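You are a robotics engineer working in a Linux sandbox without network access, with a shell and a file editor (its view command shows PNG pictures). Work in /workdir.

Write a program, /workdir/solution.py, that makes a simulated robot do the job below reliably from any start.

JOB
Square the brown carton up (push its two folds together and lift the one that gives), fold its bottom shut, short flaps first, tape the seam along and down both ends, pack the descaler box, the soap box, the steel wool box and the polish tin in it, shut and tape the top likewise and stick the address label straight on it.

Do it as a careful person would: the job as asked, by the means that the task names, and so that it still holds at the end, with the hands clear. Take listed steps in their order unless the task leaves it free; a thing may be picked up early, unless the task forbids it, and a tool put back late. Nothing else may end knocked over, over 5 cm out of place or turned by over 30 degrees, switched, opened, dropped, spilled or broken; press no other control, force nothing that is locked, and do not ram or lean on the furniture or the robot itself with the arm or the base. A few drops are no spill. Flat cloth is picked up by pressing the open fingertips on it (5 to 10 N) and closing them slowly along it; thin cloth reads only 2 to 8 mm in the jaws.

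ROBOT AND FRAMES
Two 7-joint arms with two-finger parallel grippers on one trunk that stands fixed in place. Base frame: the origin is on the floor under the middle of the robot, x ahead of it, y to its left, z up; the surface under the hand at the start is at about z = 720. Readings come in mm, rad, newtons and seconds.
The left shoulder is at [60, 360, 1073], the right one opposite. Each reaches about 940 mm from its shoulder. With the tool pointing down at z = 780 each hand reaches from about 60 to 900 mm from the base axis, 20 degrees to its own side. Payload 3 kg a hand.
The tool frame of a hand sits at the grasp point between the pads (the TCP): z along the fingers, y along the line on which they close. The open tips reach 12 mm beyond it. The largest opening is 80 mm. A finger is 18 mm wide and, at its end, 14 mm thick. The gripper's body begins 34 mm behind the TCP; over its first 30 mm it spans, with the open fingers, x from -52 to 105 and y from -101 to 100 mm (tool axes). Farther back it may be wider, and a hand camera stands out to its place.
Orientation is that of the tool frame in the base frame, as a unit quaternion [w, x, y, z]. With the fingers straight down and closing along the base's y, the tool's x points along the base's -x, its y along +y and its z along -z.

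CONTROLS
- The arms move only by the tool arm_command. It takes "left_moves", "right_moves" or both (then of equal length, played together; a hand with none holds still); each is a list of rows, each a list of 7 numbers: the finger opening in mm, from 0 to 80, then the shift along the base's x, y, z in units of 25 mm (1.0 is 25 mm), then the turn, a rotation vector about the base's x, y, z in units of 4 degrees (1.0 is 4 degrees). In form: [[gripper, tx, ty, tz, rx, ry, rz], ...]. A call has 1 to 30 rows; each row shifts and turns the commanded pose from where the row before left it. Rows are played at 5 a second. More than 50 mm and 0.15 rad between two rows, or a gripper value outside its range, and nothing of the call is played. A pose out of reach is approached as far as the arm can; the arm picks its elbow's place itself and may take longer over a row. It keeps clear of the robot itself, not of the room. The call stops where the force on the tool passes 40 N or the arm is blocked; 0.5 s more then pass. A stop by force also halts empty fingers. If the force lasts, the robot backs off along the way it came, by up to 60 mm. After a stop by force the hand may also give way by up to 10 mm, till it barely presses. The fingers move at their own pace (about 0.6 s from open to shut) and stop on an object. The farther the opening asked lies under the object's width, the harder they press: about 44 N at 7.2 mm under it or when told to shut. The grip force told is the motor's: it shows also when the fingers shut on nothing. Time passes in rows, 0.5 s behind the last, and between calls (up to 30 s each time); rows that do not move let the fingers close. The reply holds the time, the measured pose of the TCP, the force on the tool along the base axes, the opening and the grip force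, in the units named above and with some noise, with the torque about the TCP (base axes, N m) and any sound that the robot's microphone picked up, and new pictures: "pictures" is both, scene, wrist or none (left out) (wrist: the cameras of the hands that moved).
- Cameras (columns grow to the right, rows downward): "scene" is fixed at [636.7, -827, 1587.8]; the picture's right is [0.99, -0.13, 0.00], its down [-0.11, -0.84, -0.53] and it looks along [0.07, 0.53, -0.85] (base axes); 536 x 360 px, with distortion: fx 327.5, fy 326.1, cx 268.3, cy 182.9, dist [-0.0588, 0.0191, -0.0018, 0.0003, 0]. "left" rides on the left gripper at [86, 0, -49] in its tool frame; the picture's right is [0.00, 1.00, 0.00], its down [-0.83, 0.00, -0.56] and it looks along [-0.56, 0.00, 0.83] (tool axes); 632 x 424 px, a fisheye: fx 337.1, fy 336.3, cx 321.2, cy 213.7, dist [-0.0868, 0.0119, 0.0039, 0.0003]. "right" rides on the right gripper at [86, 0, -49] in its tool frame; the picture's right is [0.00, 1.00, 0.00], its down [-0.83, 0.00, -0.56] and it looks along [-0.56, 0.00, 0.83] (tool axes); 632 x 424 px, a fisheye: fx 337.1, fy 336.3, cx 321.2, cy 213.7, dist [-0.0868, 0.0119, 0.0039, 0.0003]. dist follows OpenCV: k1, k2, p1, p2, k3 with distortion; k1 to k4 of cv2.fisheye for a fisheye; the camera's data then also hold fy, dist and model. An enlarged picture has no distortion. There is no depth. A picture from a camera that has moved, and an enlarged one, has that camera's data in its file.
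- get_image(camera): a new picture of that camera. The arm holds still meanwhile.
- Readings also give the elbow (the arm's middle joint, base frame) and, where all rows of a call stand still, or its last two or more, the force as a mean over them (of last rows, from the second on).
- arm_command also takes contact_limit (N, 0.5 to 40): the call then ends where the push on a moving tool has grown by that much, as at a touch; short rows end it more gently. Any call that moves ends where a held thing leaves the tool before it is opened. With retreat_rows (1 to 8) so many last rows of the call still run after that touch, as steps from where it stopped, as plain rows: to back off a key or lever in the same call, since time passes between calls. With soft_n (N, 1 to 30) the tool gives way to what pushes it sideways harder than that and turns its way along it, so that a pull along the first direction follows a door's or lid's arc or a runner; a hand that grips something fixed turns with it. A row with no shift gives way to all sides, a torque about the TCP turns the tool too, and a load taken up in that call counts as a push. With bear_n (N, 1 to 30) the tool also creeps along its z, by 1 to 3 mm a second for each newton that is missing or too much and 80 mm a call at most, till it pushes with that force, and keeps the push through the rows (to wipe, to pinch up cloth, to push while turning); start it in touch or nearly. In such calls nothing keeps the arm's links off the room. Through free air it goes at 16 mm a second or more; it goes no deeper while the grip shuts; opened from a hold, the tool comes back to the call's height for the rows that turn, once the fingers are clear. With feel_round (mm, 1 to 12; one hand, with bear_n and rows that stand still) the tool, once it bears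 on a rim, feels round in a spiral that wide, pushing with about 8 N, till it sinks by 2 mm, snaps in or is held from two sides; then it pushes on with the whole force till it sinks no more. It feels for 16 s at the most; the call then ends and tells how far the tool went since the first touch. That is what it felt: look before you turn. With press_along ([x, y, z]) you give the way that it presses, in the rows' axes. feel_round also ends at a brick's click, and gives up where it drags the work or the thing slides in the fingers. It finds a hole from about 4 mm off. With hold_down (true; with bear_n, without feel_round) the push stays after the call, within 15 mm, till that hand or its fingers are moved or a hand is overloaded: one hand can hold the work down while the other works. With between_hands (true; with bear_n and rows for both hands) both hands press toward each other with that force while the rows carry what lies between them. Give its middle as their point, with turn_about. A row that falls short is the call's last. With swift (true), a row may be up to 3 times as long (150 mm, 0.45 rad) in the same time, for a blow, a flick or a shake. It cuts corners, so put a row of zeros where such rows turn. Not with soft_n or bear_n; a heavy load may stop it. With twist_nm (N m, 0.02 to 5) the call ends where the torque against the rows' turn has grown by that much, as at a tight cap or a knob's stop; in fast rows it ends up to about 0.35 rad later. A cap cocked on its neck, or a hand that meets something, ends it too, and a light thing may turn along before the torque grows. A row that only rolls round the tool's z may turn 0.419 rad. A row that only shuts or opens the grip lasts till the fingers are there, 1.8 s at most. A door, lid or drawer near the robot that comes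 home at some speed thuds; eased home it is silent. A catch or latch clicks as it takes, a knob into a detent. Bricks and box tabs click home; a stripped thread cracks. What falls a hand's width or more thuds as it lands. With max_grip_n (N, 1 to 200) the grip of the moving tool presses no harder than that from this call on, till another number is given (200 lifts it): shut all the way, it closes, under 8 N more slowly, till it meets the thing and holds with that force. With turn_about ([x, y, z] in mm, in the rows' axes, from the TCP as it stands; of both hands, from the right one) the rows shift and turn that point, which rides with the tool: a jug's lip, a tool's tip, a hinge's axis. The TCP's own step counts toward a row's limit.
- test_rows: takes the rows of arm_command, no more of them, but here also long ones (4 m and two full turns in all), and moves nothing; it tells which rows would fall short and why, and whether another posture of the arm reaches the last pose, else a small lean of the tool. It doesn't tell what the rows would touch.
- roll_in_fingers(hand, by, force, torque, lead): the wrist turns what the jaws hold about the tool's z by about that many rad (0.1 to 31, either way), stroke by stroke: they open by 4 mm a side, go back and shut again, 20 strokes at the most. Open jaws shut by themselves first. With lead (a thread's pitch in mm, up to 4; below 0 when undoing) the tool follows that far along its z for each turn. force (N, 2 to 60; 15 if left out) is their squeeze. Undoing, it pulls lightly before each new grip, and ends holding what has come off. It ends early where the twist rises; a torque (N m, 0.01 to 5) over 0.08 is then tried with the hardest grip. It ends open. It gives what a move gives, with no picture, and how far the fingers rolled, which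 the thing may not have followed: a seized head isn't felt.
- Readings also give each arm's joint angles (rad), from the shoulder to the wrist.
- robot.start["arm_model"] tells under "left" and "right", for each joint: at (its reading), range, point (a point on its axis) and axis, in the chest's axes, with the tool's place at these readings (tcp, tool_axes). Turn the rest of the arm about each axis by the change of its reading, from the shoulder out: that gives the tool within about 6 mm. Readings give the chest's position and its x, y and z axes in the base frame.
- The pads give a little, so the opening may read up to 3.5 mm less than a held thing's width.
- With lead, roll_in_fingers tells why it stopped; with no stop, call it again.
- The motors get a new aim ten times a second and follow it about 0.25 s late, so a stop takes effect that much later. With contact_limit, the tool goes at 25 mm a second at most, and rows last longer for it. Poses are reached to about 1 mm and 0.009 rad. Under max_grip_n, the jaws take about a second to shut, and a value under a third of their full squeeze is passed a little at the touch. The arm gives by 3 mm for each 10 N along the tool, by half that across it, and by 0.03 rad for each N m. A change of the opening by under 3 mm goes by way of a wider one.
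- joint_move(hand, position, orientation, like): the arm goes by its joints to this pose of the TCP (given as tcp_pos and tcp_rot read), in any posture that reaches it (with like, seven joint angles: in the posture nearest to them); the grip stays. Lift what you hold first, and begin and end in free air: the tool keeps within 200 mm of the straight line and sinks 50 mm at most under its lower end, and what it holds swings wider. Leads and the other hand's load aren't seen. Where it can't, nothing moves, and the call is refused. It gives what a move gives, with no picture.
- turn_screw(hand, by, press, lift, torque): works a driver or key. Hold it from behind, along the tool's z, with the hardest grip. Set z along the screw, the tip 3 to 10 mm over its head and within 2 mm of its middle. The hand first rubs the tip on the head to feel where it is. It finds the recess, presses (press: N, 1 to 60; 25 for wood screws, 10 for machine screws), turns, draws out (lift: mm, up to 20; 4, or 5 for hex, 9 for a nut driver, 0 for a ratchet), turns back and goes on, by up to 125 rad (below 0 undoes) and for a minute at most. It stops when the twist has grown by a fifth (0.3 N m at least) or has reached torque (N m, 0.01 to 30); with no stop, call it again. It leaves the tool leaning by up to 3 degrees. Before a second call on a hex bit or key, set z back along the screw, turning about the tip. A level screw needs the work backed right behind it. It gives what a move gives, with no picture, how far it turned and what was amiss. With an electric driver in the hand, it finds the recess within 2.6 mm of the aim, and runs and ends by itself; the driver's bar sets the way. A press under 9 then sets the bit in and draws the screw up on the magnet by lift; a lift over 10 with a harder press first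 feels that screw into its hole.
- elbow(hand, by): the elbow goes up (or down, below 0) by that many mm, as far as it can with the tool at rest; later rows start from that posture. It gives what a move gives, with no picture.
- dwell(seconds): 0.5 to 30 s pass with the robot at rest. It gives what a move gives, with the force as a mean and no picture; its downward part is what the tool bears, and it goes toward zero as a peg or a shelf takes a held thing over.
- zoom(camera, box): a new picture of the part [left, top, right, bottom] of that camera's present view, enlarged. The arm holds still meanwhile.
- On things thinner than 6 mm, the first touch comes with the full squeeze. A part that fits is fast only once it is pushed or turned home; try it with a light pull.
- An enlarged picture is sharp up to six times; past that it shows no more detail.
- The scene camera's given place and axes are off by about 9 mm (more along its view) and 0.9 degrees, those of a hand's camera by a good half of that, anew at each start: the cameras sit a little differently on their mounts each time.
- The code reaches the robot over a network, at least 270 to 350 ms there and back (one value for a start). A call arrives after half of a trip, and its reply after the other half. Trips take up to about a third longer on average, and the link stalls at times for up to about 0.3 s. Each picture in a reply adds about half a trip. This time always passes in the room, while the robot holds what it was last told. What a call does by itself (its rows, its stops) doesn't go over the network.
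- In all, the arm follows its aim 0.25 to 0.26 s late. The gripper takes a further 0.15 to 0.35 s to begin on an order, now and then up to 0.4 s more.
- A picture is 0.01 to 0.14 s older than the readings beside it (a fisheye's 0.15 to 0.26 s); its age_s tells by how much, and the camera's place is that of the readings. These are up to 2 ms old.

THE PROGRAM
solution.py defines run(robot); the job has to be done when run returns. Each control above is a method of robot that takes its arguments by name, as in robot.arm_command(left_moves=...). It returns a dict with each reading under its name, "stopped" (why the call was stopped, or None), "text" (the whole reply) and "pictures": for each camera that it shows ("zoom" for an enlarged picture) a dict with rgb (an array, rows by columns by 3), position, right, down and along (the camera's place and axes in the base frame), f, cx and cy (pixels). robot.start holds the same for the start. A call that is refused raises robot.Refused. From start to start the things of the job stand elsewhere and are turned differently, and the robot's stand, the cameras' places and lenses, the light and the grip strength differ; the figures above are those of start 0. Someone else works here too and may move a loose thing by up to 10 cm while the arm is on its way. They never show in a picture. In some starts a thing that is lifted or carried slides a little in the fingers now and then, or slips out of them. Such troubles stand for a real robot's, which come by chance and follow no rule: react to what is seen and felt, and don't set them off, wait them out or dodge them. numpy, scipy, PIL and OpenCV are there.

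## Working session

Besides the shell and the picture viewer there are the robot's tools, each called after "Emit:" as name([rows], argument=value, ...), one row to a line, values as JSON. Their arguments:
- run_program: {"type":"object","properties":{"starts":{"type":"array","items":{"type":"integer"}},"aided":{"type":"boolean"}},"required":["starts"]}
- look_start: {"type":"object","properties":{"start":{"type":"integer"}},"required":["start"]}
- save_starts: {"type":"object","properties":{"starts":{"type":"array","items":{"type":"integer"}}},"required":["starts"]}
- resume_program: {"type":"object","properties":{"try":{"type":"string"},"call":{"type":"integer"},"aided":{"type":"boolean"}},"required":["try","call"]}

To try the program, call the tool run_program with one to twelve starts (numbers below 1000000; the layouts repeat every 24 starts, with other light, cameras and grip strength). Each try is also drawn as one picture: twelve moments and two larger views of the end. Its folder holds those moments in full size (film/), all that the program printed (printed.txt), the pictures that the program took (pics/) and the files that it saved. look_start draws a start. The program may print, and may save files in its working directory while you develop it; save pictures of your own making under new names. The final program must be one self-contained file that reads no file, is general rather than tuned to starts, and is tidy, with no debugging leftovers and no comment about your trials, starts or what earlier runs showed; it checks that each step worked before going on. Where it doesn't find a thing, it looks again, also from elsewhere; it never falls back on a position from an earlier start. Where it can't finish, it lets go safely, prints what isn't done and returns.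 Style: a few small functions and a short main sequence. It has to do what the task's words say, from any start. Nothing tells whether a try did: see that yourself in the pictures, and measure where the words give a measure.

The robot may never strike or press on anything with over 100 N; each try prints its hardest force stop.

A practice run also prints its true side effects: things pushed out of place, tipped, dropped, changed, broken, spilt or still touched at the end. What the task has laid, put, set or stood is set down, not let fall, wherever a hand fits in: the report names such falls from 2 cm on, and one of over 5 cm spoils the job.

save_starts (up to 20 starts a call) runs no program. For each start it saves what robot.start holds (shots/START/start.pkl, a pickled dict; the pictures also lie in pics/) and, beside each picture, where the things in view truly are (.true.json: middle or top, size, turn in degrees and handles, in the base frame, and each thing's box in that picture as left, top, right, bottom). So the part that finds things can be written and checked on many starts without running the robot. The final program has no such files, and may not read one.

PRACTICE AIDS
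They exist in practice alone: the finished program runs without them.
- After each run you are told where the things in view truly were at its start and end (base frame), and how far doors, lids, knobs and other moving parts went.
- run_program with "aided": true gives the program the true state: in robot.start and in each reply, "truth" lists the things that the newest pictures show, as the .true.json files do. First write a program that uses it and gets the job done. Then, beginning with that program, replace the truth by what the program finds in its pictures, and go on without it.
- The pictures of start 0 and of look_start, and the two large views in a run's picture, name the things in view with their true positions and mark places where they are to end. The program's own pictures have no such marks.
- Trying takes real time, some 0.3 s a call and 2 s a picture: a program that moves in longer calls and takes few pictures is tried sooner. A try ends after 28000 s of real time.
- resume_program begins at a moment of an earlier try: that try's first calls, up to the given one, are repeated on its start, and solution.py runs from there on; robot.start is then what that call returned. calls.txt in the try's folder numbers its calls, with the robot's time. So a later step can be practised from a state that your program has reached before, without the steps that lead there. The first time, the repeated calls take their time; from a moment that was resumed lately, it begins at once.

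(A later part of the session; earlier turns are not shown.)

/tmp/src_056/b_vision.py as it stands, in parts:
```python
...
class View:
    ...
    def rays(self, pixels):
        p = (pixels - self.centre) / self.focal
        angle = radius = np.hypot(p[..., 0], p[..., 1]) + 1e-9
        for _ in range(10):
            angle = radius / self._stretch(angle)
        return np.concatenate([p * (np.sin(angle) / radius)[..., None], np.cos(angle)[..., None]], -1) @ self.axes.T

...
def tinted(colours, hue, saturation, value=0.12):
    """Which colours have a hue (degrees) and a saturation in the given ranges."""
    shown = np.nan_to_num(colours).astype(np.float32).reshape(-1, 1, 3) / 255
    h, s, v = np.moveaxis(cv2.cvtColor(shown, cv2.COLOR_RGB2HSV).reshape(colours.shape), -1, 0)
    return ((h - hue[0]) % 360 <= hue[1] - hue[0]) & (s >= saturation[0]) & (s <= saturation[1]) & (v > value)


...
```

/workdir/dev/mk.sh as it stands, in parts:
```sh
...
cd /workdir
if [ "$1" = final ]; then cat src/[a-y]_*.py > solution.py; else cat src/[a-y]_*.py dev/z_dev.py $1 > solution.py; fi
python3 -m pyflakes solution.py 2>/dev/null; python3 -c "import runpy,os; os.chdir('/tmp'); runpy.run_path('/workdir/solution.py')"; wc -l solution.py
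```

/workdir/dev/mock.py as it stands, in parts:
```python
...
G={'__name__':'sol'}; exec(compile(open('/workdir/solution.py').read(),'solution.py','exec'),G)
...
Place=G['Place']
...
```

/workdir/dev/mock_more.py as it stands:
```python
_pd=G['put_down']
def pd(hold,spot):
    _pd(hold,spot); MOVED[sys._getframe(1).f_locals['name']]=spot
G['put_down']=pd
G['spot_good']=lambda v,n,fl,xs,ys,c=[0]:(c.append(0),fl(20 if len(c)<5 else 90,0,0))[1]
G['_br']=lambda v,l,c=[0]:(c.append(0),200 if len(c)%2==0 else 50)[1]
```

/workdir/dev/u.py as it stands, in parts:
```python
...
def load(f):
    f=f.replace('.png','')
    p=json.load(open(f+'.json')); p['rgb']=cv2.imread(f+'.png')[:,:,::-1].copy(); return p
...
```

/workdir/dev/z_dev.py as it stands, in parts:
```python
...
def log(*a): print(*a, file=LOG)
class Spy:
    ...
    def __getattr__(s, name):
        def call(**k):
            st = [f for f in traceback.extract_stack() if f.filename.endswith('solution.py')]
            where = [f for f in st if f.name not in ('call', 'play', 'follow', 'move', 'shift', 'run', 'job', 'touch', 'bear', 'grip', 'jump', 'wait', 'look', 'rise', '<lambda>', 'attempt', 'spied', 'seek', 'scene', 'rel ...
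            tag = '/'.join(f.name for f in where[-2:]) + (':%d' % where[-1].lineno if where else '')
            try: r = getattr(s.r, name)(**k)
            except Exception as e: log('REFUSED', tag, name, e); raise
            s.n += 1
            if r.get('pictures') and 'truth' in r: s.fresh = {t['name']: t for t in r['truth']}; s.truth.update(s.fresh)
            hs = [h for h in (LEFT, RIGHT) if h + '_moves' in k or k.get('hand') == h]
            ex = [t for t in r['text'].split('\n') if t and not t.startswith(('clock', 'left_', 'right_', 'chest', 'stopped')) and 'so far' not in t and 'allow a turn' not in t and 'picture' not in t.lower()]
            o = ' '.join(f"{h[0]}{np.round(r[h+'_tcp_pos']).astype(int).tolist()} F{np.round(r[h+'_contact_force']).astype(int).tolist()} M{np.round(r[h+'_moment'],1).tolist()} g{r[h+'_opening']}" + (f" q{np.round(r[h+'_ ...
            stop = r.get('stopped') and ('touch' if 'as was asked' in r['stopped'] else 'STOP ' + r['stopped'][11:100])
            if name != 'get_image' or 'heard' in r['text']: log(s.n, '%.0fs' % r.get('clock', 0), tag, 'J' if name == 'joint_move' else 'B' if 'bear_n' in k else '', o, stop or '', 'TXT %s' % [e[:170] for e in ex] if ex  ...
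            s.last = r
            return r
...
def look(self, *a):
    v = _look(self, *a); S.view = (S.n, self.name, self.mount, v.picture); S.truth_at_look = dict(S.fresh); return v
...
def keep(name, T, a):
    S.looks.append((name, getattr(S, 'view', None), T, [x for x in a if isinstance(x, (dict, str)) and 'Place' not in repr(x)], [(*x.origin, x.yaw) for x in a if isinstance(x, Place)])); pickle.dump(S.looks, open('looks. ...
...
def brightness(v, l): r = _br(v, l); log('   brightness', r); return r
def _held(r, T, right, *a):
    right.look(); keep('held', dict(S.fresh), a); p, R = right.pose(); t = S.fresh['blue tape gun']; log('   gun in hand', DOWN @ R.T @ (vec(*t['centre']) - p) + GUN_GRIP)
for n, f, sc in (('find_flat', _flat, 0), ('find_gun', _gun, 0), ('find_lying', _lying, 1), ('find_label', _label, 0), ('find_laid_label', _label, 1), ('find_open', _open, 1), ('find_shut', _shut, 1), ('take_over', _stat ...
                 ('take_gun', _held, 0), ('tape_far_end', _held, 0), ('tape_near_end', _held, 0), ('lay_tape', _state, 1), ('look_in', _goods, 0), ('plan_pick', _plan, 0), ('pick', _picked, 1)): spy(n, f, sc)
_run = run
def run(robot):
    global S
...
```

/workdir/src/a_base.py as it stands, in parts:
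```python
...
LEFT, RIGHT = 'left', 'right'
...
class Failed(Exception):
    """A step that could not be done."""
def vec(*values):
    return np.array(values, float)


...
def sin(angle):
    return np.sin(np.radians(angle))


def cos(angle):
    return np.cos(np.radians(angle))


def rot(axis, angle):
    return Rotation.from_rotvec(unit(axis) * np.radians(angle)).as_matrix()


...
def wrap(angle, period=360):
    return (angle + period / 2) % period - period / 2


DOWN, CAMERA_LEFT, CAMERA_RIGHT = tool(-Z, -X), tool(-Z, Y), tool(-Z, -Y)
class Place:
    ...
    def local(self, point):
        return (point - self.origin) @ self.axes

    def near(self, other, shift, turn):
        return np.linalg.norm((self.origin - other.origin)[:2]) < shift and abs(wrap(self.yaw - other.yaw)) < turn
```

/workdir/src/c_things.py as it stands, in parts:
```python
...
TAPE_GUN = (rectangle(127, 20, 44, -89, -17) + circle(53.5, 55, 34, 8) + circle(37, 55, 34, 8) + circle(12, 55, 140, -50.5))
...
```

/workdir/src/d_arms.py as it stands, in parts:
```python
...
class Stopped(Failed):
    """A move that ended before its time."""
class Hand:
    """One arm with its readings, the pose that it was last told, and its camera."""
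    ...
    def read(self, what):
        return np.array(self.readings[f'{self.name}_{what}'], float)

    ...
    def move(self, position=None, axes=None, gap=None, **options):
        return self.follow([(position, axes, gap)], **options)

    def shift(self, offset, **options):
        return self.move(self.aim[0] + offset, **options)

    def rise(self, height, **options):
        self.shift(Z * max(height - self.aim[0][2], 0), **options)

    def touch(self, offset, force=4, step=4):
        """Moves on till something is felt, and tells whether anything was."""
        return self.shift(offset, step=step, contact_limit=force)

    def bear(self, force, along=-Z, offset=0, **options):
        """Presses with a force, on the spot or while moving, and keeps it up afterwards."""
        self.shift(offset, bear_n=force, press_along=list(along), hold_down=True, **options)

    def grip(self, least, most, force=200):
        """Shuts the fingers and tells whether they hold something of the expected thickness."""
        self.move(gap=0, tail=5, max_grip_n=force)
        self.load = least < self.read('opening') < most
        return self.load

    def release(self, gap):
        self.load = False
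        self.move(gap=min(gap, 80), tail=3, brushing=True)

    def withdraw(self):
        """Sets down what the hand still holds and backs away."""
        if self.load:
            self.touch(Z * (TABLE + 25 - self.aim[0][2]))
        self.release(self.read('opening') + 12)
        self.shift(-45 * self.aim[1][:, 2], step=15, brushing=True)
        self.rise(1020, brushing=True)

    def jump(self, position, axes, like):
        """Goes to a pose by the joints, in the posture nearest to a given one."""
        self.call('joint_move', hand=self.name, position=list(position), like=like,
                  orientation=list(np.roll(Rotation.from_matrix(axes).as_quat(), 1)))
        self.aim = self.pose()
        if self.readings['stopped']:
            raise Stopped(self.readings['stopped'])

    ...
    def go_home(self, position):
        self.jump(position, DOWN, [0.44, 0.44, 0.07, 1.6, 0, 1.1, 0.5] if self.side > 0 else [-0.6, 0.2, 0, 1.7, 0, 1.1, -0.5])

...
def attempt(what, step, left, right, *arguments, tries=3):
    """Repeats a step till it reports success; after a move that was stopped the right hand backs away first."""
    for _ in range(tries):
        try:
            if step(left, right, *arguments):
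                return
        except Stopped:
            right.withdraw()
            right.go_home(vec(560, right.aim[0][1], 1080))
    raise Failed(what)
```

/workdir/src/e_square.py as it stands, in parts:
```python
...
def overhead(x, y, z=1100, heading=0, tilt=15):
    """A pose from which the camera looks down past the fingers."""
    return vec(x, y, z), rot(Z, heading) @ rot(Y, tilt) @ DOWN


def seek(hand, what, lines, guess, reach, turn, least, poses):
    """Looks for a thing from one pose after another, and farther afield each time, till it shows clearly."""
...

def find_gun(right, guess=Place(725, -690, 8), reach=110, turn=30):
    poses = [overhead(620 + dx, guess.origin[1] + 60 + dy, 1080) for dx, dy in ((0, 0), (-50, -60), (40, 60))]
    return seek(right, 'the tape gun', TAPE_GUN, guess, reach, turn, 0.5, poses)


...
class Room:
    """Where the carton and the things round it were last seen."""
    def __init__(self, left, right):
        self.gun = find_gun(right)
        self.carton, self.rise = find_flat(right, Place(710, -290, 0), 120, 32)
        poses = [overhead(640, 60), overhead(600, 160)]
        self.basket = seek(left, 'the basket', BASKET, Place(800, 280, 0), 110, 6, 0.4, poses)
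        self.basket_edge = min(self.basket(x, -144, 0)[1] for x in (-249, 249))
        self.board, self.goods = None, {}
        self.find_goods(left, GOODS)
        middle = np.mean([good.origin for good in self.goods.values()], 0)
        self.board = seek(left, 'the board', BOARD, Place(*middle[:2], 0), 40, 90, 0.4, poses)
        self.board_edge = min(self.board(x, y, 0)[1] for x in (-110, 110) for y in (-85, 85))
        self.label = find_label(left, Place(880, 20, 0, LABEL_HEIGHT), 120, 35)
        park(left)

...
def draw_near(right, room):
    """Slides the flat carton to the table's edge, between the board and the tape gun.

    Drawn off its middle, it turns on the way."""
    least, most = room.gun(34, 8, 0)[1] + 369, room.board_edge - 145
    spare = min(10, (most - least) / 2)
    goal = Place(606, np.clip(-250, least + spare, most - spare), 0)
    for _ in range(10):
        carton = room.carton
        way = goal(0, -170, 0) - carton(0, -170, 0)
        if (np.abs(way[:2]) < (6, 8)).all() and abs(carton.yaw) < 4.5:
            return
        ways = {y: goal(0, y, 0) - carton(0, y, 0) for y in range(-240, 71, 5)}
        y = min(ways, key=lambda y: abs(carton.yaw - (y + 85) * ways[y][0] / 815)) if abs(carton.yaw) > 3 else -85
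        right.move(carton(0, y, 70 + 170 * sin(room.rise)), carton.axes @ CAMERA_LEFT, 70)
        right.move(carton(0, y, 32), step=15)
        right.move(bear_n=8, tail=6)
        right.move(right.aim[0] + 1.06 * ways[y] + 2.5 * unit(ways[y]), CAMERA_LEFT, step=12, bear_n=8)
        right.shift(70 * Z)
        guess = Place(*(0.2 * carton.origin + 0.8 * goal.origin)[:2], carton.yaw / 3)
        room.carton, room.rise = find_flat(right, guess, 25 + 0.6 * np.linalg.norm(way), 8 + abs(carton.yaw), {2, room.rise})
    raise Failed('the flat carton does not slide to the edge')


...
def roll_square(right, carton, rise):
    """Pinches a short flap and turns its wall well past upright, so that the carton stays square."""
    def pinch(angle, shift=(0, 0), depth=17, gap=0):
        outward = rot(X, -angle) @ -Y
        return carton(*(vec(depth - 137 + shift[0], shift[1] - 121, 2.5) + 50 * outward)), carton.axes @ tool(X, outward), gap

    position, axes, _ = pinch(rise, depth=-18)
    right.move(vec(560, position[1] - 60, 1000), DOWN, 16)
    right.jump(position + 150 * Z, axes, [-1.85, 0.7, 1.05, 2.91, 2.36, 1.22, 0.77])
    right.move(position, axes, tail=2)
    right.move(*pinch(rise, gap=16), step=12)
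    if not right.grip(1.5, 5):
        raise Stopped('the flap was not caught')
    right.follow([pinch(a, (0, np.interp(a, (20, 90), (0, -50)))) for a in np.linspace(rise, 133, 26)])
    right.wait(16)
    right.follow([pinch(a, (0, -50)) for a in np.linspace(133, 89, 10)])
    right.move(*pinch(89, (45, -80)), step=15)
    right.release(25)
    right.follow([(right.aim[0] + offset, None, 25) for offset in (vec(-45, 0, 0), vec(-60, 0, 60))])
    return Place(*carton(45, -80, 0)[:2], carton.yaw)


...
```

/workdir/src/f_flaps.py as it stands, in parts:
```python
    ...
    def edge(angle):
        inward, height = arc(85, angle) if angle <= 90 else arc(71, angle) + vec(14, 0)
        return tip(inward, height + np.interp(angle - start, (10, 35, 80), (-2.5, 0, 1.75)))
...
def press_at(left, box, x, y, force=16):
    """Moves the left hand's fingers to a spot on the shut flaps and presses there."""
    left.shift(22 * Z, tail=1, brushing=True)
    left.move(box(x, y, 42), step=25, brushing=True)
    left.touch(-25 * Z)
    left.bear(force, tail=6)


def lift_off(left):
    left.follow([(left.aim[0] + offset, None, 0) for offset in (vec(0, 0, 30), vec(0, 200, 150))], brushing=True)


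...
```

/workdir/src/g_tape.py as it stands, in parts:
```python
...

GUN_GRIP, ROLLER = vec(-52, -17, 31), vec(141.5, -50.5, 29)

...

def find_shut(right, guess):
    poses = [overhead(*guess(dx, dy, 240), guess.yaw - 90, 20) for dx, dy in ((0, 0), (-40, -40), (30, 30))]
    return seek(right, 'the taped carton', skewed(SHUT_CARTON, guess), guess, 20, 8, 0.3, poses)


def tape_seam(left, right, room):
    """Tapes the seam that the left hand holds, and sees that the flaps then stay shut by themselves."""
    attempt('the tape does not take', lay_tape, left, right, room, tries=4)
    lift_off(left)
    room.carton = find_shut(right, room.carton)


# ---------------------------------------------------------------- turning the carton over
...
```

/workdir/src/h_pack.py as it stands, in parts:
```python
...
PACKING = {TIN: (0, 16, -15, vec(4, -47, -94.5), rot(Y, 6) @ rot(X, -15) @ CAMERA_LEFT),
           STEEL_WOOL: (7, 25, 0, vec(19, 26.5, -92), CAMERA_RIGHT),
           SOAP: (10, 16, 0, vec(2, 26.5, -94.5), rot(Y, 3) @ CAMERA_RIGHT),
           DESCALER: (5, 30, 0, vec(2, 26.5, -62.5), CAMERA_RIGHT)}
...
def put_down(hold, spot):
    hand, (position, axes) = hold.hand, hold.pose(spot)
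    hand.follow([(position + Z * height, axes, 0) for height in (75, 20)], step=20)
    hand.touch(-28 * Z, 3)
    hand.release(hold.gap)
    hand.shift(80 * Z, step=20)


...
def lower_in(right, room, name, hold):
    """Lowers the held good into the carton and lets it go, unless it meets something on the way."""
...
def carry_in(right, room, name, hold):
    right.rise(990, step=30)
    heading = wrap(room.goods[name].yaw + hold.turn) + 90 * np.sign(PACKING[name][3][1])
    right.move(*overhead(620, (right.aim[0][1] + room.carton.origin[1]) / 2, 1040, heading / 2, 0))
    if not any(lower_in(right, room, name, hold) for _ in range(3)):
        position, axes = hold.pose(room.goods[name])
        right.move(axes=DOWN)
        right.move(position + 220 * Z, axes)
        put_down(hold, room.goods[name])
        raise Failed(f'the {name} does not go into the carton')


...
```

```bash
cd /workdir && python3 - <<'E'
import re
def sub(f,a,b):
    s=open(f).read(); assert s.count(a)==1,(f,a,s.count(a)); open(f,'w').write(s.replace(a,b))
f='src/d_arms.py'
sub(f,'''        return self.follow([(position, axes, gap)], **options)
''','''        """Goes straight to a pose; a wide turn about the upright goes by way of the wrist's middle."""
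        wide = axes is not None and axes[:, 0] @ self.aim[1][:, 0] < -0.5 and max(axes[2, 2], self.aim[1][2, 2]) < -0.8
        halfway = [((self.aim[0] + position) / 2, DOWN, gap)] if wide else []
        return self.follow(halfway + [(position, axes, gap)], **options)
''')
sub(f,"self.rise(1020, brushing=True)","self.rise(1020 if self.aim[1][2, 2] < -0.5 else 890, brushing=True)")
f='src/e_square.py'
sub(f,'''    position, axes, _ = pinch(rise, depth=-18)
''','''    position, axes, _ = pinch(rise, depth=-18)
    axes = rot(Y, 6) @ axes
''')
sub(f,"goal = Place(606,","goal = Place(609,")
sub(f,'''def find_gun(right, guess=Place(725, -690, 8), reach=110, turn=30):
    poses = [overhead(620 + dx, guess.origin[1] + 60 + dy, 1080) for dx, dy in ((0, 0), (-50, -60), (40, 60))]
    return seek(right, 'the tape gun', TAPE_GUN, guess, reach, turn, 0.5, poses)
''','''def find_gun(right, guess, reach, turn):
    poses = [overhead(620 + dx, guess.origin[1] + 60 + dy, 1080) for dx, dy in ((0, 0), (-50, -60), (40, 130))]
    with contextlib.suppress(Failed):
        return seek(right, 'the tape gun', TAPE_GUN, guess, reach, turn, 0.5, poses[:2])
    return seek(right, 'the tape gun', TAPE_GUN, guess, 140, 150, 0.5, poses[::-1])
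''')
sub(f,"self.gun = find_gun(right)","self.gun = find_gun(right, Place(725, -690, 8), 110, 30)")
f='src/h_pack.py'
sub(f,'''    right.rise(990, step=30)
    heading = wrap(room.goods[name].yaw + hold.turn) + 90 * np.sign(PACKING[name][3][1])
    right.move(*overhead(620, (right.aim[0][1] + room.carton.origin[1]) / 2, 1040, heading / 2, 0))
    if not any(lower_in(right, room, name, hold) for _ in range(3)):
        position, axes = hold.pose(room.goods[name])
        right.move(axes=DOWN)
        right.move(position + 220 * Z, axes)
        put_down(hold, room.goods[name])
        raise Failed(f'the {name} does not go into the carton')
''','''    """Brings the held good into the carton, or back to its place if it does not go in."""
    right.rise(990, step=30)
    if not any(lower_in(right, room, name, hold) for _ in range(2)):
        position, axes = hold.pose(room.goods[name])
        right.move(position + 240 * Z, axes)
        put_down(hold, room.goods[name])
''')
sub(f,'''for height in (75, 20)], step=20)
    hand.touch(-28 * Z, 3)''','''for height in (75, 35)], step=20)
    hand.touch(-43 * Z, 3)''')
s=open('src/g_tape.py').read()
i=s.index('GUN_GRIP, ROLLER'); j=s.index('def find_shut')
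s=s[:i]+'''GUN_GRIP, ROLLER = vec(-43, -17, 28), vec(141.5, -50.5, 29)


class Gun:
    """The tape gun in a hand; its head may droop in the fingers."""

    def __init__(self, hand, box):
        self.hand, self.box, self.droop = hand, box, 0
        self.as_taken = self.handle_depths()

    def handle_depths(self):
        """How far the handle is from the camera, near its end and near the fingers, judged by its width."""
        view, axes = self.hand.look(), self.hand.pose()[1]
        blue = tinted(cv2.medianBlur(view.rgb, 7), (185, 250), (0.2, 1), 0.02)
        middle, rows = int(view.centre[0]), np.r_[5:15, 240:290:5]
        a, b = (view.rays(np.c_[middle + side * (1 + blue[rows, middle::side].argmin(1)), rows]) @ axes for side in (-1, 1))
        return np.median((20 / (b[:, 1] / b[:, 2] - a[:, 1] / a[:, 2])).reshape(2, -1), 1)

    def check_hold(self):
        end, front = self.as_taken - self.handle_depths()
        droop = np.degrees(front / 55) - 0.5
        if not -2.5 < droop < 8 or (droop < 3 and end < -3):
            raise Stopped('the tape gun has slid in the fingers')
        self.droop = max(droop, 0)

    def pose(self, x, z, slope):
        """The hand's pose with the roller at a point in the plane of the seam and the handle at a slope."""
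        axes = self.box.axes @ rot(Y, slope) @ rot(X, 90)
        return self.box(x, 0, z) + axes @ (GUN_GRIP - ROLLER), axes @ rot(Y, -self.droop) @ DOWN, 0

    def follow(self, path, **options):
        self.hand.follow([self.pose(*at) for at in path], **options)

    def roller(self):
        position, axes = self.hand.pose()
        return self.box.local(position - axes @ DOWN.T @ rot(Y, self.droop) @ (GUN_GRIP - ROLLER))


def take_gun(right, room):
    """Takes the gun by the front of its handle and lifts it gently, since its head is heavy."""
    place = find_gun(right, room.gun, 20, 10)
    right.move(place(*GUN_GRIP) + 50 * Z, place.axes @ DOWN, 56, tail=1)
    if right.touch(-50 * Z, 6) or not right.grip(19, 25):
        raise Stopped('the tape gun was not caught')
    gun = Gun(right, room.carton)
    right.shift(15 * Z, step=5)
    right.shift(185 * Z, step=20)
    return gun


def return_gun(right, room):
    right.move(room.gun(*GUN_GRIP) + 150 * Z, room.gun.axes @ DOWN, step=25)
    right.shift(-100 * Z, step=25, tail=1)
    right.touch(-60 * Z)
    right.release(56)
    right.shift(200 * Z)


def tape_far_end(gun):
    """Sets the tape on the far wall and rolls it up and over the edge."""
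    hand, along = gun.hand, gun.box.axes[:, 0]
    position, axes, _ = gun.pose(170, 50, 50)
    hand.move(position + vec(-60, -180, 0), axes, step=25)
    gun.follow([(170, 50, 50), (165, 0, 65)], tail=2)
    gun.check_hold()
    gun.follow([(150, -55, 85)], tail=2)
    hand.touch(-25 * along)
    hand.bear(5, -along, tail=3)
    hand.bear(5, -along, Z * (-2 - gun.roller()[2]), step=6)
    radius = gun.roller()[0] - 121.25
    gun.follow([(121 + radius * cos(a), 3 + 14 * sin(a), 85 - a / 6) for a in range(15, 91, 15)] + [(108, 17, 68)], tail=2)
    hand.bear(8, tail=4)


def tape_near_end(gun):
    """Rolls the tape over the near edge and down the wall, and cuts it."""
    hand, along = gun.hand, gun.box.axes[:, 0]
    x, _, z = gun.roller()
    gun.follow([(x, z, slope) for slope in range(64, 39, -4)], tail=1)
    hand.bear(6, tail=6)
    z = gun.roller()[2]
    gun.follow([(-121 - 13 * sin(a), z - 14 + 13 * cos(a), 40 - a / 6) for a in range(0, 91, 15)] + [(-134, z - 22, 25)], tail=2)
    hand.bear(5, along, tail=6)
    hand.bear(5, along, Z * (-58 - gun.roller()[2]), step=6)
    x = gun.roller()[0]
    gun.follow([(x, -58, slope) for slope in range(28, 53, 3)], tail=2)
    gun.follow([(x - 30, -50, 55), (-170, 60, 50)])


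def run_gun(left, gun):
    """Tells whether tape was heard to come off the roll all the way, and to be cut only at the end."""
    hand = gun.hand
    hand.heard = ''
    tape_far_end(gun)
    if 'rip' not in hand.heard or 'snap' in hand.heard:
        return False
    press_at(left, gun.box, -30, 76)
    hand.heard = ''
    hand.bear(8, offset=gun.box.axes[:, 0] * (-109 - gun.roller()[0]), step=8)
    if hand.heard.count('rip') < 3 or 'snap' in hand.heard:
        return False
    tape_near_end(gun)
    return 'snap' in hand.heard


def lay_tape(left, right, room):
    """Lays one strip with the gun, which goes back to its place whatever comes of it."""
    gun, laid = take_gun(right, room), False
    with contextlib.suppress(Stopped):
        laid = run_gun(left, gun)
    position, axes, _ = gun.pose(-100, 80, 50)
    try:
        right.shift(Z * max(65 - gun.roller()[2], 0), step=20)
        right.move(position - 150 * Y, axes, step=30, tail=1)
        right.aim = right.pose()
        if not right.load:
            raise Stopped('the tape gun has slipped out of the fingers')
        return_gun(right, room)
    except Stopped:
        right.back_off()
    return laid


def gun_is_back(left, right, room):
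    if find_gun(right, room.gun, 20, 10).near(room.gun, 30, 20):
        return True
    take_gun(right, room)
    return_gun(right, room)
    return False


'''+s[j:]
open('src/g_tape.py','w').write(s)
sub('src/g_tape.py','''    lift_off(left)
    room.carton = find_shut(right, room.carton)
''','''    lift_off(left)
    attempt('the tape gun is not back in its place', gun_is_back, left, right, room)
    room.carton = find_shut(right, room.carton)
''')
f='src/d_arms.py'
sub(f,'''            right.withdraw()
            right.go_home(vec(560, right.aim[0][1], 1080))
''','''            right.back_off()
''')
sub(f,'''    def jump(self''','''    def back_off(self):
        self.withdraw()
        self.go_home(vec(560, self.aim[0][1], 1080))

    def jump(self''')
f='dev/z_dev.py'
sub(f,'''def _held(r, T, right, *a):
    right.look(); keep('held', dict(S.fresh), a); p, R = right.pose(); t = S.fresh['blue tape gun']; log('   gun in hand', DOWN @ R.T @ (vec(*t['centre']) - p) + GUN_GRIP)
''','''_hd = Gun.handle_depths
def handle_depths(self):
    r = _hd(self); keep('held', dict(S.fresh), []); p, R = self.hand.pose(); t = S.fresh.get('blue tape gun'); log('   gun in hand', r, t and DOWN @ R.T @ (vec(*t['centre']) - p) + GUN_GRIP); return r
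Gun.handle_depths = handle_depths
''')
sub(f,"('take_gun', _held, 0), ('tape_far_end', _held, 0), ('tape_near_end', _held, 0), ","")
sub(f,'''_run = run
''','''def dump(o): return ('P', *o.origin, o.yaw) if isinstance(o, Place) else {k: dump(v) for k, v in o.items()} if isinstance(o, dict) else o
def undump(o): return Place(o[1], o[2], o[4], o[3]) if isinstance(o, tuple) and o[0] == 'P' else {k: undump(v) for k, v in o.items()} if isinstance(o, dict) else o
def marked(k, what, step):
    def job(left, right, room):
        log('=====', k, what, 'after call', S.n)
        pickle.dump((S.n, dump(room.__dict__), [(h.mount, h.aim, h.gap, h.load) for h in (left, right)]), open(f'state{k}.pkl', 'wb')); step(left, right, room)
    return what, job
STEPS = tuple(marked(k, *s) for k, s in enumerate(STEPS))
def resumed(robot, folder, k):
    global S
    S = Spy(robot); left, right = Hand(S, LEFT), Hand(S, RIGHT); room = Room.__new__(Room)
    S.n, d, hs = pickle.load(open(f'/workdir/runs/{folder}/state{k}.pkl', 'rb')); room.__dict__ = undump(d)
    for h, v in zip((left, right), hs): h.mount, h.aim, h.gap, h.load = v
    return left, right, room
_run = run
''')
sub(f,"'release', 'go_home',","'release', 'go_home', 'job',")
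E
cat >> dev/mock_more.py <<'E'
G['_hd']=lambda self:np.array([30.,30.])
E
sh dev/mk.sh && python3 dev/mock.py 9 && grep -n "truth\|fresh" dev/z_dev.py | head -5
```

```text
1476 solution.py
439 929s withdraw:381  l[480,260,1080] F[0,0,0] M[0.0,0.0,0.0] g34.0  
440 930s withdraw:382  l[480,260,1125] F[0,0,0] M[0.0,0.0,0.0] g34.0  
441 931s withdraw:383  l[480,260,1125] F[0,0,0] M[0.0,0.0,0.0] g34.0  
END 441 ([755.0, -222.0, 722.0], -84.0, 0) {'backwall': 178}
Stopped: the label is not straight. Not done: stick the label on
clock 931.0000000000003
10:        s.r, s.start, s.Refused, s.n, s.truth, s.fresh, s.looks = robot, robot.start, robot.Refused, 0, {}, {}, []
11:        s.aided = 'truth' in robot.start
20:            if r.get('pictures') and 'truth' in r: s.fresh = {t['name']: t for t in r['truth']}; s.truth.update(s.fresh)
31:        T = dict(s.fresh); s.get_image(camera='scene'); T.update(s.fresh); return T
45:    v = _look(self, *a); S.view = (S.n, self.name, self.mount, v.picture); S.truth_at_look = dict(S.fresh); return v
```

Emit:
run_program(starts=[9,3,4,12], aided=true)

```text
start 9: the program ran to its end; ended at 1175 s after 514 calls; force stops 0; side effects: none; picture: runs/062_start9/film.png
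truly, at the start (base frame, mm): brown carton middle [755.0, -222.0, 722.0], turned -84.0 degrees; descaler box middle [737.0, 139.0, 751.0], turned -5.0 degrees; brown carton inside top [710.0, -227.0, 808.0], turned -84.0 degrees; soap box middle [627.0, 148.0, 742.0], turned -5.0 degrees; steel wool box middle [729.0, 48.0, 747.0], turned -5.0 degrees; polish tin middle [620.0, 56.0, 741.0], turned -95.0 degrees; address label middle [857.0, 102.0, 795.0], turned -89.0 degrees; brown carton front bottom flap middle [661.0, -232.0, 722.0], turned to 0.0 degrees (shut 90.0, open 0.0); brown carton left bottom flap middle [661.0, -197.0, 729.0], turned to 0.0 degrees (shut 90.0, open 0.0); orange t-shirt middle [678.0, 365.0, 751.0]; grey board middle [678.0, 99.0, 723.0], turned -95.0 degrees; brown carton back bottom flap middle [680.0, -401.0, 732.0], turned to 0.0 degrees (shut 90.0, open 0.0); brown carton right bottom flap middle [687.0, -435.0, 725.0], turned to -0.0 degrees (shut 90.0, open 0.0); wash basket middle [800.0, 355.0, 762.0], turned -90.0 degrees; brown carton left wall middle [751.0, -187.0, 729.0], turned to 2.0 degrees (shut 90.0, open 0.0); brown carton back wall middle [773.0, -391.0, 732.0], turned to 178.0 degrees (shut 90.0, open 0.0)
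truly, at the end (base frame, mm): brown carton middle [631.0, -216.0, 772.0], turned -6.0 degrees; descaler box middle [636.0, -273.0, 780.0], turned 85.0 degrees; address label middle [857.0, 102.0, 795.0], turned -89.0 degrees; brown carton front top flap middle [627.0, -259.0, 823.0], turned to 89.9 degrees (shut 90.0, open 0.0); brown carton left top flap middle [547.0, -294.0, 817.0], turned to 92.9 degrees (shut 90.0, open 0.0); brown carton back top flap middle [624.0, -347.0, 823.0], turned to 90.0 degrees (shut 90.0, open 0.0); brown carton right top flap middle [703.0, -313.0, 819.0], turned to 89.7 degrees (shut 90.0, open 0.0); brown carton left wall middle [504.0, -291.0, 772.0], turned to 87.9 degrees (shut 90.0, open 0.0); brown carton back wall middle [619.0, -390.0, 772.0], turned to 92.1 degrees (shut 90.0, open 0.0); blue tape gun middle [726.0, -594.0, 749.0], turned 13.0 degrees; brown carton right wall middle [746.0, -316.0, 772.0], turned to 87.9 degrees (shut 90.0, open 0.0); brown carton front bottom flap middle [627.0, -259.0, 722.0], turned to 90.0 degrees (shut 90.0, open 0.0)
truly, parts that move: brown carton front bottom flap turns from 90 (shut) to 0 (open) degrees: 0 at the start, 0 to 90.4 on the way, 90 at the end; brown carton left bottom flap turns from 90 (shut) to 0 (open) degrees: 0 at the start, 0 to 155.8 on the way, 89.7 at the end; brown carton back bottom flap turns from 90 (shut) to 0 (open) degrees: 0 at the start, -3.1 to 90.3 on the way, 90 at the end; brown carton right bottom flap turns from 90 (shut) to 0 (open) degrees: -0 at the start, -0 to 154.8 on the way, 89.8 at the end; brown carton left wall turns from 90 (shut) to 0 (open) degrees: 2 at the start, 2 to 133 on the way, 87.9 at the end; brown carton back wall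 turns from 90 (shut) to 0 (open) degrees: 178 at the start, 47 to 178 on the way, 92.1 at the end; brown carton back top flap turns from 90 (shut) to 0 (open) degrees: 0 at the start, -5.4 to 90.3 on the way, 90 at the end; brown carton front top flap turns from 90 (shut) to 0 (open) degrees: 0 at the start, -2.4 to 90.4 on the way, 89.9 at the end
Stopped: the tape does not take. Not done: tape the top, stick the label on

start 3: the program ran to its end; ended at 1086 s after 458 calls; force stops 0; side effects: none; picture: runs/062_start3/film.png
truly, at the start (base frame, mm): brown carton middle [711.0, -297.0, 722.0], turned -75.0 degrees; descaler box middle [702.0, 74.0, 751.0], turned 78.0 degrees; brown carton inside top [668.0, -309.0, 808.0], turned -75.0 degrees; soap box middle [678.0, -33.0, 742.0], turned 78.0 degrees; steel wool box middle [792.0, 54.0, 747.0], turned 78.0 degrees; polish tin middle [768.0, -53.0, 741.0], turned -12.0 degrees; address label middle [907.0, 71.0, 795.0], turned -84.0 degrees; orange t-shirt middle [678.0, 315.0, 751.0]; grey board middle [734.0, 11.0, 723.0], turned -12.0 degrees; brown carton left bottom flap middle [615.0, -288.0, 729.0], turned to 0.0 degrees (shut 90.0, open 0.0); brown carton front bottom flap middle [620.0, -322.0, 722.0], turned to 0.0 degrees (shut 90.0, open 0.0); wash basket middle [800.0, 305.0, 762.0], turned -90.0 degrees; brown carton back bottom flap middle [666.0, -486.0, 732.0], turned to 0.0 degrees (shut 90.0, open 0.0); brown carton left wall middle [701.0, -264.0, 729.0], turned to 2.0 degrees (shut 90.0, open 0.0); label feeder middle [933.0, 74.0, 757.0], turned -84.0 degrees
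truly, at the end (base frame, mm): descaler box middle [629.0, -275.0, 780.0], turned 87.0 degrees; soap box middle [629.0, -268.0, 739.0], turned 88.0 degrees; steel wool box middle [717.0, -277.0, 748.0], turned 89.0 degrees; address label middle [907.0, 71.0, 795.0], turned -84.0 degrees; brown carton front top flap middle [623.0, -262.0, 823.0], turned to 90.0 degrees (shut 90.0, open 0.0); brown carton left top flap middle [546.0, -300.0, 817.0], turned to 92.5 degrees (shut 90.0, open 0.0); brown carton back top flap middle [625.0, -349.0, 823.0], turned to 90.0 degrees (shut 90.0, open 0.0); brown carton right top flap middle [703.0, -311.0, 819.0], turned to 89.7 degrees (shut 90.0, open 0.0); brown carton left wall middle [502.0, -299.0, 772.0], turned to 87.9 degrees (shut 90.0, open 0.0); brown carton back wall middle [622.0, -392.0, 772.0], turned to 92.1 degrees (shut 90.0, open 0.0); blue tape gun middle [719.0, -692.0, 749.0], turned 17.0 degrees; brown carton right wall middle [746.0, -312.0, 772.0], turned to 87.9 degrees (shut 90.0, open 0.0); brown carton back bottom flap middle [625.0, -349.0, 722.0], turned to 90.0 degrees (shut 90.0, open 0.0); grey board middle [734.0, 11.0, 723.0], turned -12.0 degrees
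truly, parts that move: brown carton left bottom flap turns from 90 (shut) to 0 (open) degrees: 0 at the start, 0 to 154 on the way, 89.8 at the end; brown carton front bottom flap turns from 90 (shut) to 0 (open) degrees: 0 at the start, 0 to 90.4 on the way, 90 at the end; brown carton back bottom flap turns from 90 (shut) to 0 (open) degrees: 0 at the start, -3.1 to 90.3 on the way, 90 at the end; brown carton left wall turns from 90 (shut) to 0 (open) degrees: 2 at the start, 2 to 132.7 on the way, 87.9 at the end; brown carton back wall turns from 90 (shut) to 0 (open) degrees: 178 at the start, 47.3 to 178 on the way, 92.1 at the end; brown carton left top flap turns from 90 (shut) to 0 (open) degrees: 0 at the start, 0 to 157.6 on the way, 92.5 at the end; brown carton front top flap turns from 90 (shut) to 0 (open) degrees: 0 at the start, -3.8 to 90.3 on the way, 90 at the end; brown carton back top flap turns from 90 (shut) to 0 (open) degrees: 0 at the start, -5.4 to 90.3 on the way, 90 at the end
Stopped: the tape does not take. Not done: tape the top, stick the label on

start 4: the program ran to its end; ended at 523 s after 214 calls; force stops 0; side effects: none; picture: runs/062_start4/film.png
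truly, at the start (base frame, mm): brown carton middle [667.0, -359.0, 722.0], turned -89.0 degrees; descaler box middle [725.0, -41.0, 751.0], turned 4.0 degrees; brown carton inside top [622.0, -361.0, 808.0], turned -89.0 degrees; soap box middle [615.0, -49.0, 742.0], turned 4.0 degrees; steel wool box middle [732.0, -132.0, 747.0], turned 4.0 degrees; polish tin middle [622.0, -141.0, 741.0], turned -86.0 degrees; address label middle [874.0, -74.0, 795.0], turned -97.0 degrees; brown carton front bottom flap middle [573.0, -362.0, 722.0], turned to 0.0 degrees (shut 90.0, open 0.0); brown carton left bottom flap middle [576.0, -327.0, 729.0], turned to 0.0 degrees (shut 90.0, open 0.0); brown carton back bottom flap middle [577.0, -532.0, 732.0], turned to 0.0 degrees (shut 90.0, open 0.0); brown carton left wall middle [666.0, -324.0, 729.0], turned to 2.0 degrees (shut 90.0, open 0.0); brown carton back wall middle [671.0, -529.0, 732.0], turned to 178.0 degrees (shut 90.0, open 0.0); brown carton right wall middle [672.0, -565.0, 725.0], turned to 2.0 degrees (shut 90.0, open 0.0); brown carton left top flap middle [756.0, -322.0, 729.0], turned to 0.0 degrees (shut 90.0, open 0.0); brown carton front top flap middle [761.0, -357.0, 722.0], turned to 0.0 degrees (shut 90.0, open 0.0); brown carton back top flap middle [765.0, -527.0, 732.0], turned to 0.0 degrees (shut 90.0, open 0.0)
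truly, at the end (base frame, mm): brown carton middle [622.0, -358.0, 856.0], turned 0.0 degrees; descaler box middle [725.0, -41.0, 751.0], turned 4.0 degrees; brown carton inside top [622.0, -271.0, 901.0], turned 0.0 degrees; soap box middle [615.0, -49.0, 742.0], turned 4.0 degrees; steel wool box middle [732.0, -132.0, 747.0], turned 4.0 degrees; polish tin middle [622.0, -141.0, 741.0], turned -86.0 degrees; address label middle [874.0, -74.0, 795.0], turned -97.0 degrees; brown carton front bottom flap middle [622.0, -323.0, 933.0], turned to 53.5 degrees (shut 90.0, open 0.0); brown carton back bottom flap middle [628.0, -218.0, 934.0], turned to 52.4 degrees (shut 90.0, open 0.0); brown carton left bottom flap middle [546.0, -273.0, 902.0], turned to 91.9 degrees (shut 90.0, open 0.0); brown carton right bottom flap middle [704.0, -269.0, 903.0], turned to 89.9 degrees (shut 90.0, open 0.0); brown carton left wall middle [503.0, -272.0, 856.0], turned to 87.7 degrees (shut 90.0, open 0.0); brown carton back wall middle [628.0, -184.0, 856.0], turned to 92.3 degrees (shut 90.0, open 0.0); brown carton right wall middle [747.0, -270.0, 856.0], turned to 87.7 degrees (shut 90.0, open 0.0); brown carton left top flap middle [503.0, -272.0, 767.0], turned to 0.0 degrees (shut 90.0, open 0.0); brown carton front top flap middle [622.0, -358.0, 763.0], turned to -0.9 degrees (shut 90.0, open 0.0)
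truly, parts that move: brown carton front bottom flap turns from 90 (shut) to 0 (open) degrees: 0 at the start, 0 to 90.4 on the way, 53.5 at the end; brown carton left bottom flap turns from 90 (shut) to 0 (open) degrees: 0 at the start, -0.3 to 157.9 on the way, 91.9 at the end; brown carton back bottom flap turns from 90 (shut) to 0 (open) degrees: 0 at the start, -3 to 88.6 on the way, 52.4 at the end; brown carton left wall turns from 90 (shut) to 0 (open) degrees: 2 at the start, 2 to 132.5 on the way, 87.7 at the end; brown carton back wall turns from 90 (shut) to 0 (open) degrees: 178 at the start, 47.5 to 178 on the way, 92.3 at the end; brown carton right wall turns from 90 (shut) to 0 (open) degrees: 2 at the start, 2 to 132.5 on the way, 87.7 at the end; brown carton left top flap turns from 90 (shut) to 0 (open) degrees: 0 at the start, 0 to 0 on the way, 0 at the end; brown carton front top flap turns from 90 (shut) to 0 (open) degrees: 0 at the start, -1.7 to 1.6 on the way, -0.9 at the end
Stopped: the tape does not take. Not done: tape the bottom, turn the carton over, pack the goods, fold the top shut, tape the top, stick the label on

start 12: the program ran to its end; ended at 1042 s after 435 calls; force stops 0; side effects: none; picture: runs/062_start12/film.png
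truly, at the start (base frame, mm): brown carton middle [709.0, -298.0, 722.0], turned -89.0 degrees; descaler box middle [634.0, -58.0, 751.0], turned -170.0 degrees; brown carton inside top [665.0, -299.0, 808.0], turned -89.0 degrees; soap box middle [743.0, -40.0, 742.0], turned -170.0 degrees; steel wool box middle [619.0, 32.0, 747.0], turned -170.0 degrees; polish tin middle [727.0, 51.0, 741.0], turned 100.0 degrees; address label middle [872.0, 68.0, 795.0], turned -108.0 degrees; brown carton back bottom flap middle [618.0, -470.0, 732.0], turned to 0.0 degrees (shut 90.0, open 0.0); grey board middle [681.0, -5.0, 723.0], turned 100.0 degrees; brown carton right bottom flap middle [623.0, -505.0, 725.0], turned to -0.0 degrees (shut 90.0, open 0.0); brown carton front bottom flap middle [615.0, -300.0, 722.0], turned to 0.0 degrees (shut 90.0, open 0.0); brown carton left bottom flap middle [619.0, -265.0, 729.0], turned to 0.0 degrees (shut 90.0, open 0.0); brown carton back wall middle [712.0, -468.0, 732.0], turned to 178.0 degrees (shut 90.0, open 0.0); orange t-shirt middle [678.0, 315.0, 751.0]; brown carton right wall middle [712.0, -504.0, 725.0], turned to 2.0 degrees (shut 90.0, open 0.0); brown carton left wall middle [709.0, -263.0, 729.0], turned to 2.0 degrees (shut 90.0, open 0.0)
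truly, at the end (base frame, mm): brown carton middle [631.0, -219.0, 772.0], turned -5.0 degrees; descaler box middle [628.0, -276.0, 780.0], turned -96.0 degrees; soap box middle [629.0, -269.0, 739.0], turned -96.0 degrees; steel wool box middle [714.0, -282.0, 748.0], turned -94.0 degrees; polish tin middle [622.0, -354.0, 739.0], turned 5.0 degrees; address label middle [872.0, 68.0, 795.0], turned -108.0 degrees; brown carton front top flap middle [626.0, -262.0, 823.0], turned to 90.0 degrees (shut 90.0, open 0.0); brown carton left top flap middle [547.0, -297.0, 817.0], turned to 93.4 degrees (shut 90.0, open 0.0); brown carton back top flap middle [624.0, -349.0, 823.0], turned to 89.9 degrees (shut 90.0, open 0.0); brown carton right top flap middle [704.0, -314.0, 819.0], turned to 89.7 degrees (shut 90.0, open 0.0); brown carton left wall middle [504.0, -294.0, 772.0], turned to 87.9 degrees (shut 90.0, open 0.0); brown carton back wall middle [620.0, -392.0, 772.0], turned to 92.1 degrees (shut 90.0, open 0.0); blue tape gun middle [723.0, -692.0, 749.0], turned -9.0 degrees; brown carton right wall middle [747.0, -317.0, 772.0], turned to 87.9 degrees (shut 90.0, open 0.0); brown carton front bottom flap middle [626.0, -262.0, 722.0], turned to 90.0 degrees (shut 90.0, open 0.0); brown carton left bottom flap middle [547.0, -297.0, 725.0], turned to 89.7 degrees (shut 90.0, open 0.0)
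truly, parts that move: brown carton back bottom flap turns from 90 (shut) to 0 (open) degrees: 0 at the start, -3.1 to 90.4 on the way, 90 at the end; brown carton right bottom flap turns from 90 (shut) to 0 (open) degrees: -0 at the start, -0.3 to 156.6 on the way, 89.8 at the end; brown carton front bottom flap turns from 90 (shut) to 0 (open) degrees: 0 at the start, 0 to 90.4 on the way, 90 at the end; brown carton left bottom flap turns from 90 (shut) to 0 (open) degrees: 0 at the start, 0 to 155.6 on the way, 89.7 at the end; brown carton back wall turns from 90 (shut) to 0 (open) degrees: 178 at the start, 47 to 178 on the way, 92.1 at the end; brown carton right wall turns from 90 (shut) to 0 (open) degrees: 2 at the start, 2 to 133 on the way, 87.9 at the end; brown carton left wall turns from 90 (shut) to 0 (open) degrees: 2 at the start, 2 to 133 on the way, 87.9 at the end; brown carton left top flap turns from 90 (shut) to 0 (open) degrees: 0 at the start, 0 to 155.4 on the way, 93.4 at the end
Stopped: the tape does not take. Not done: tape the top, stick the label on
```

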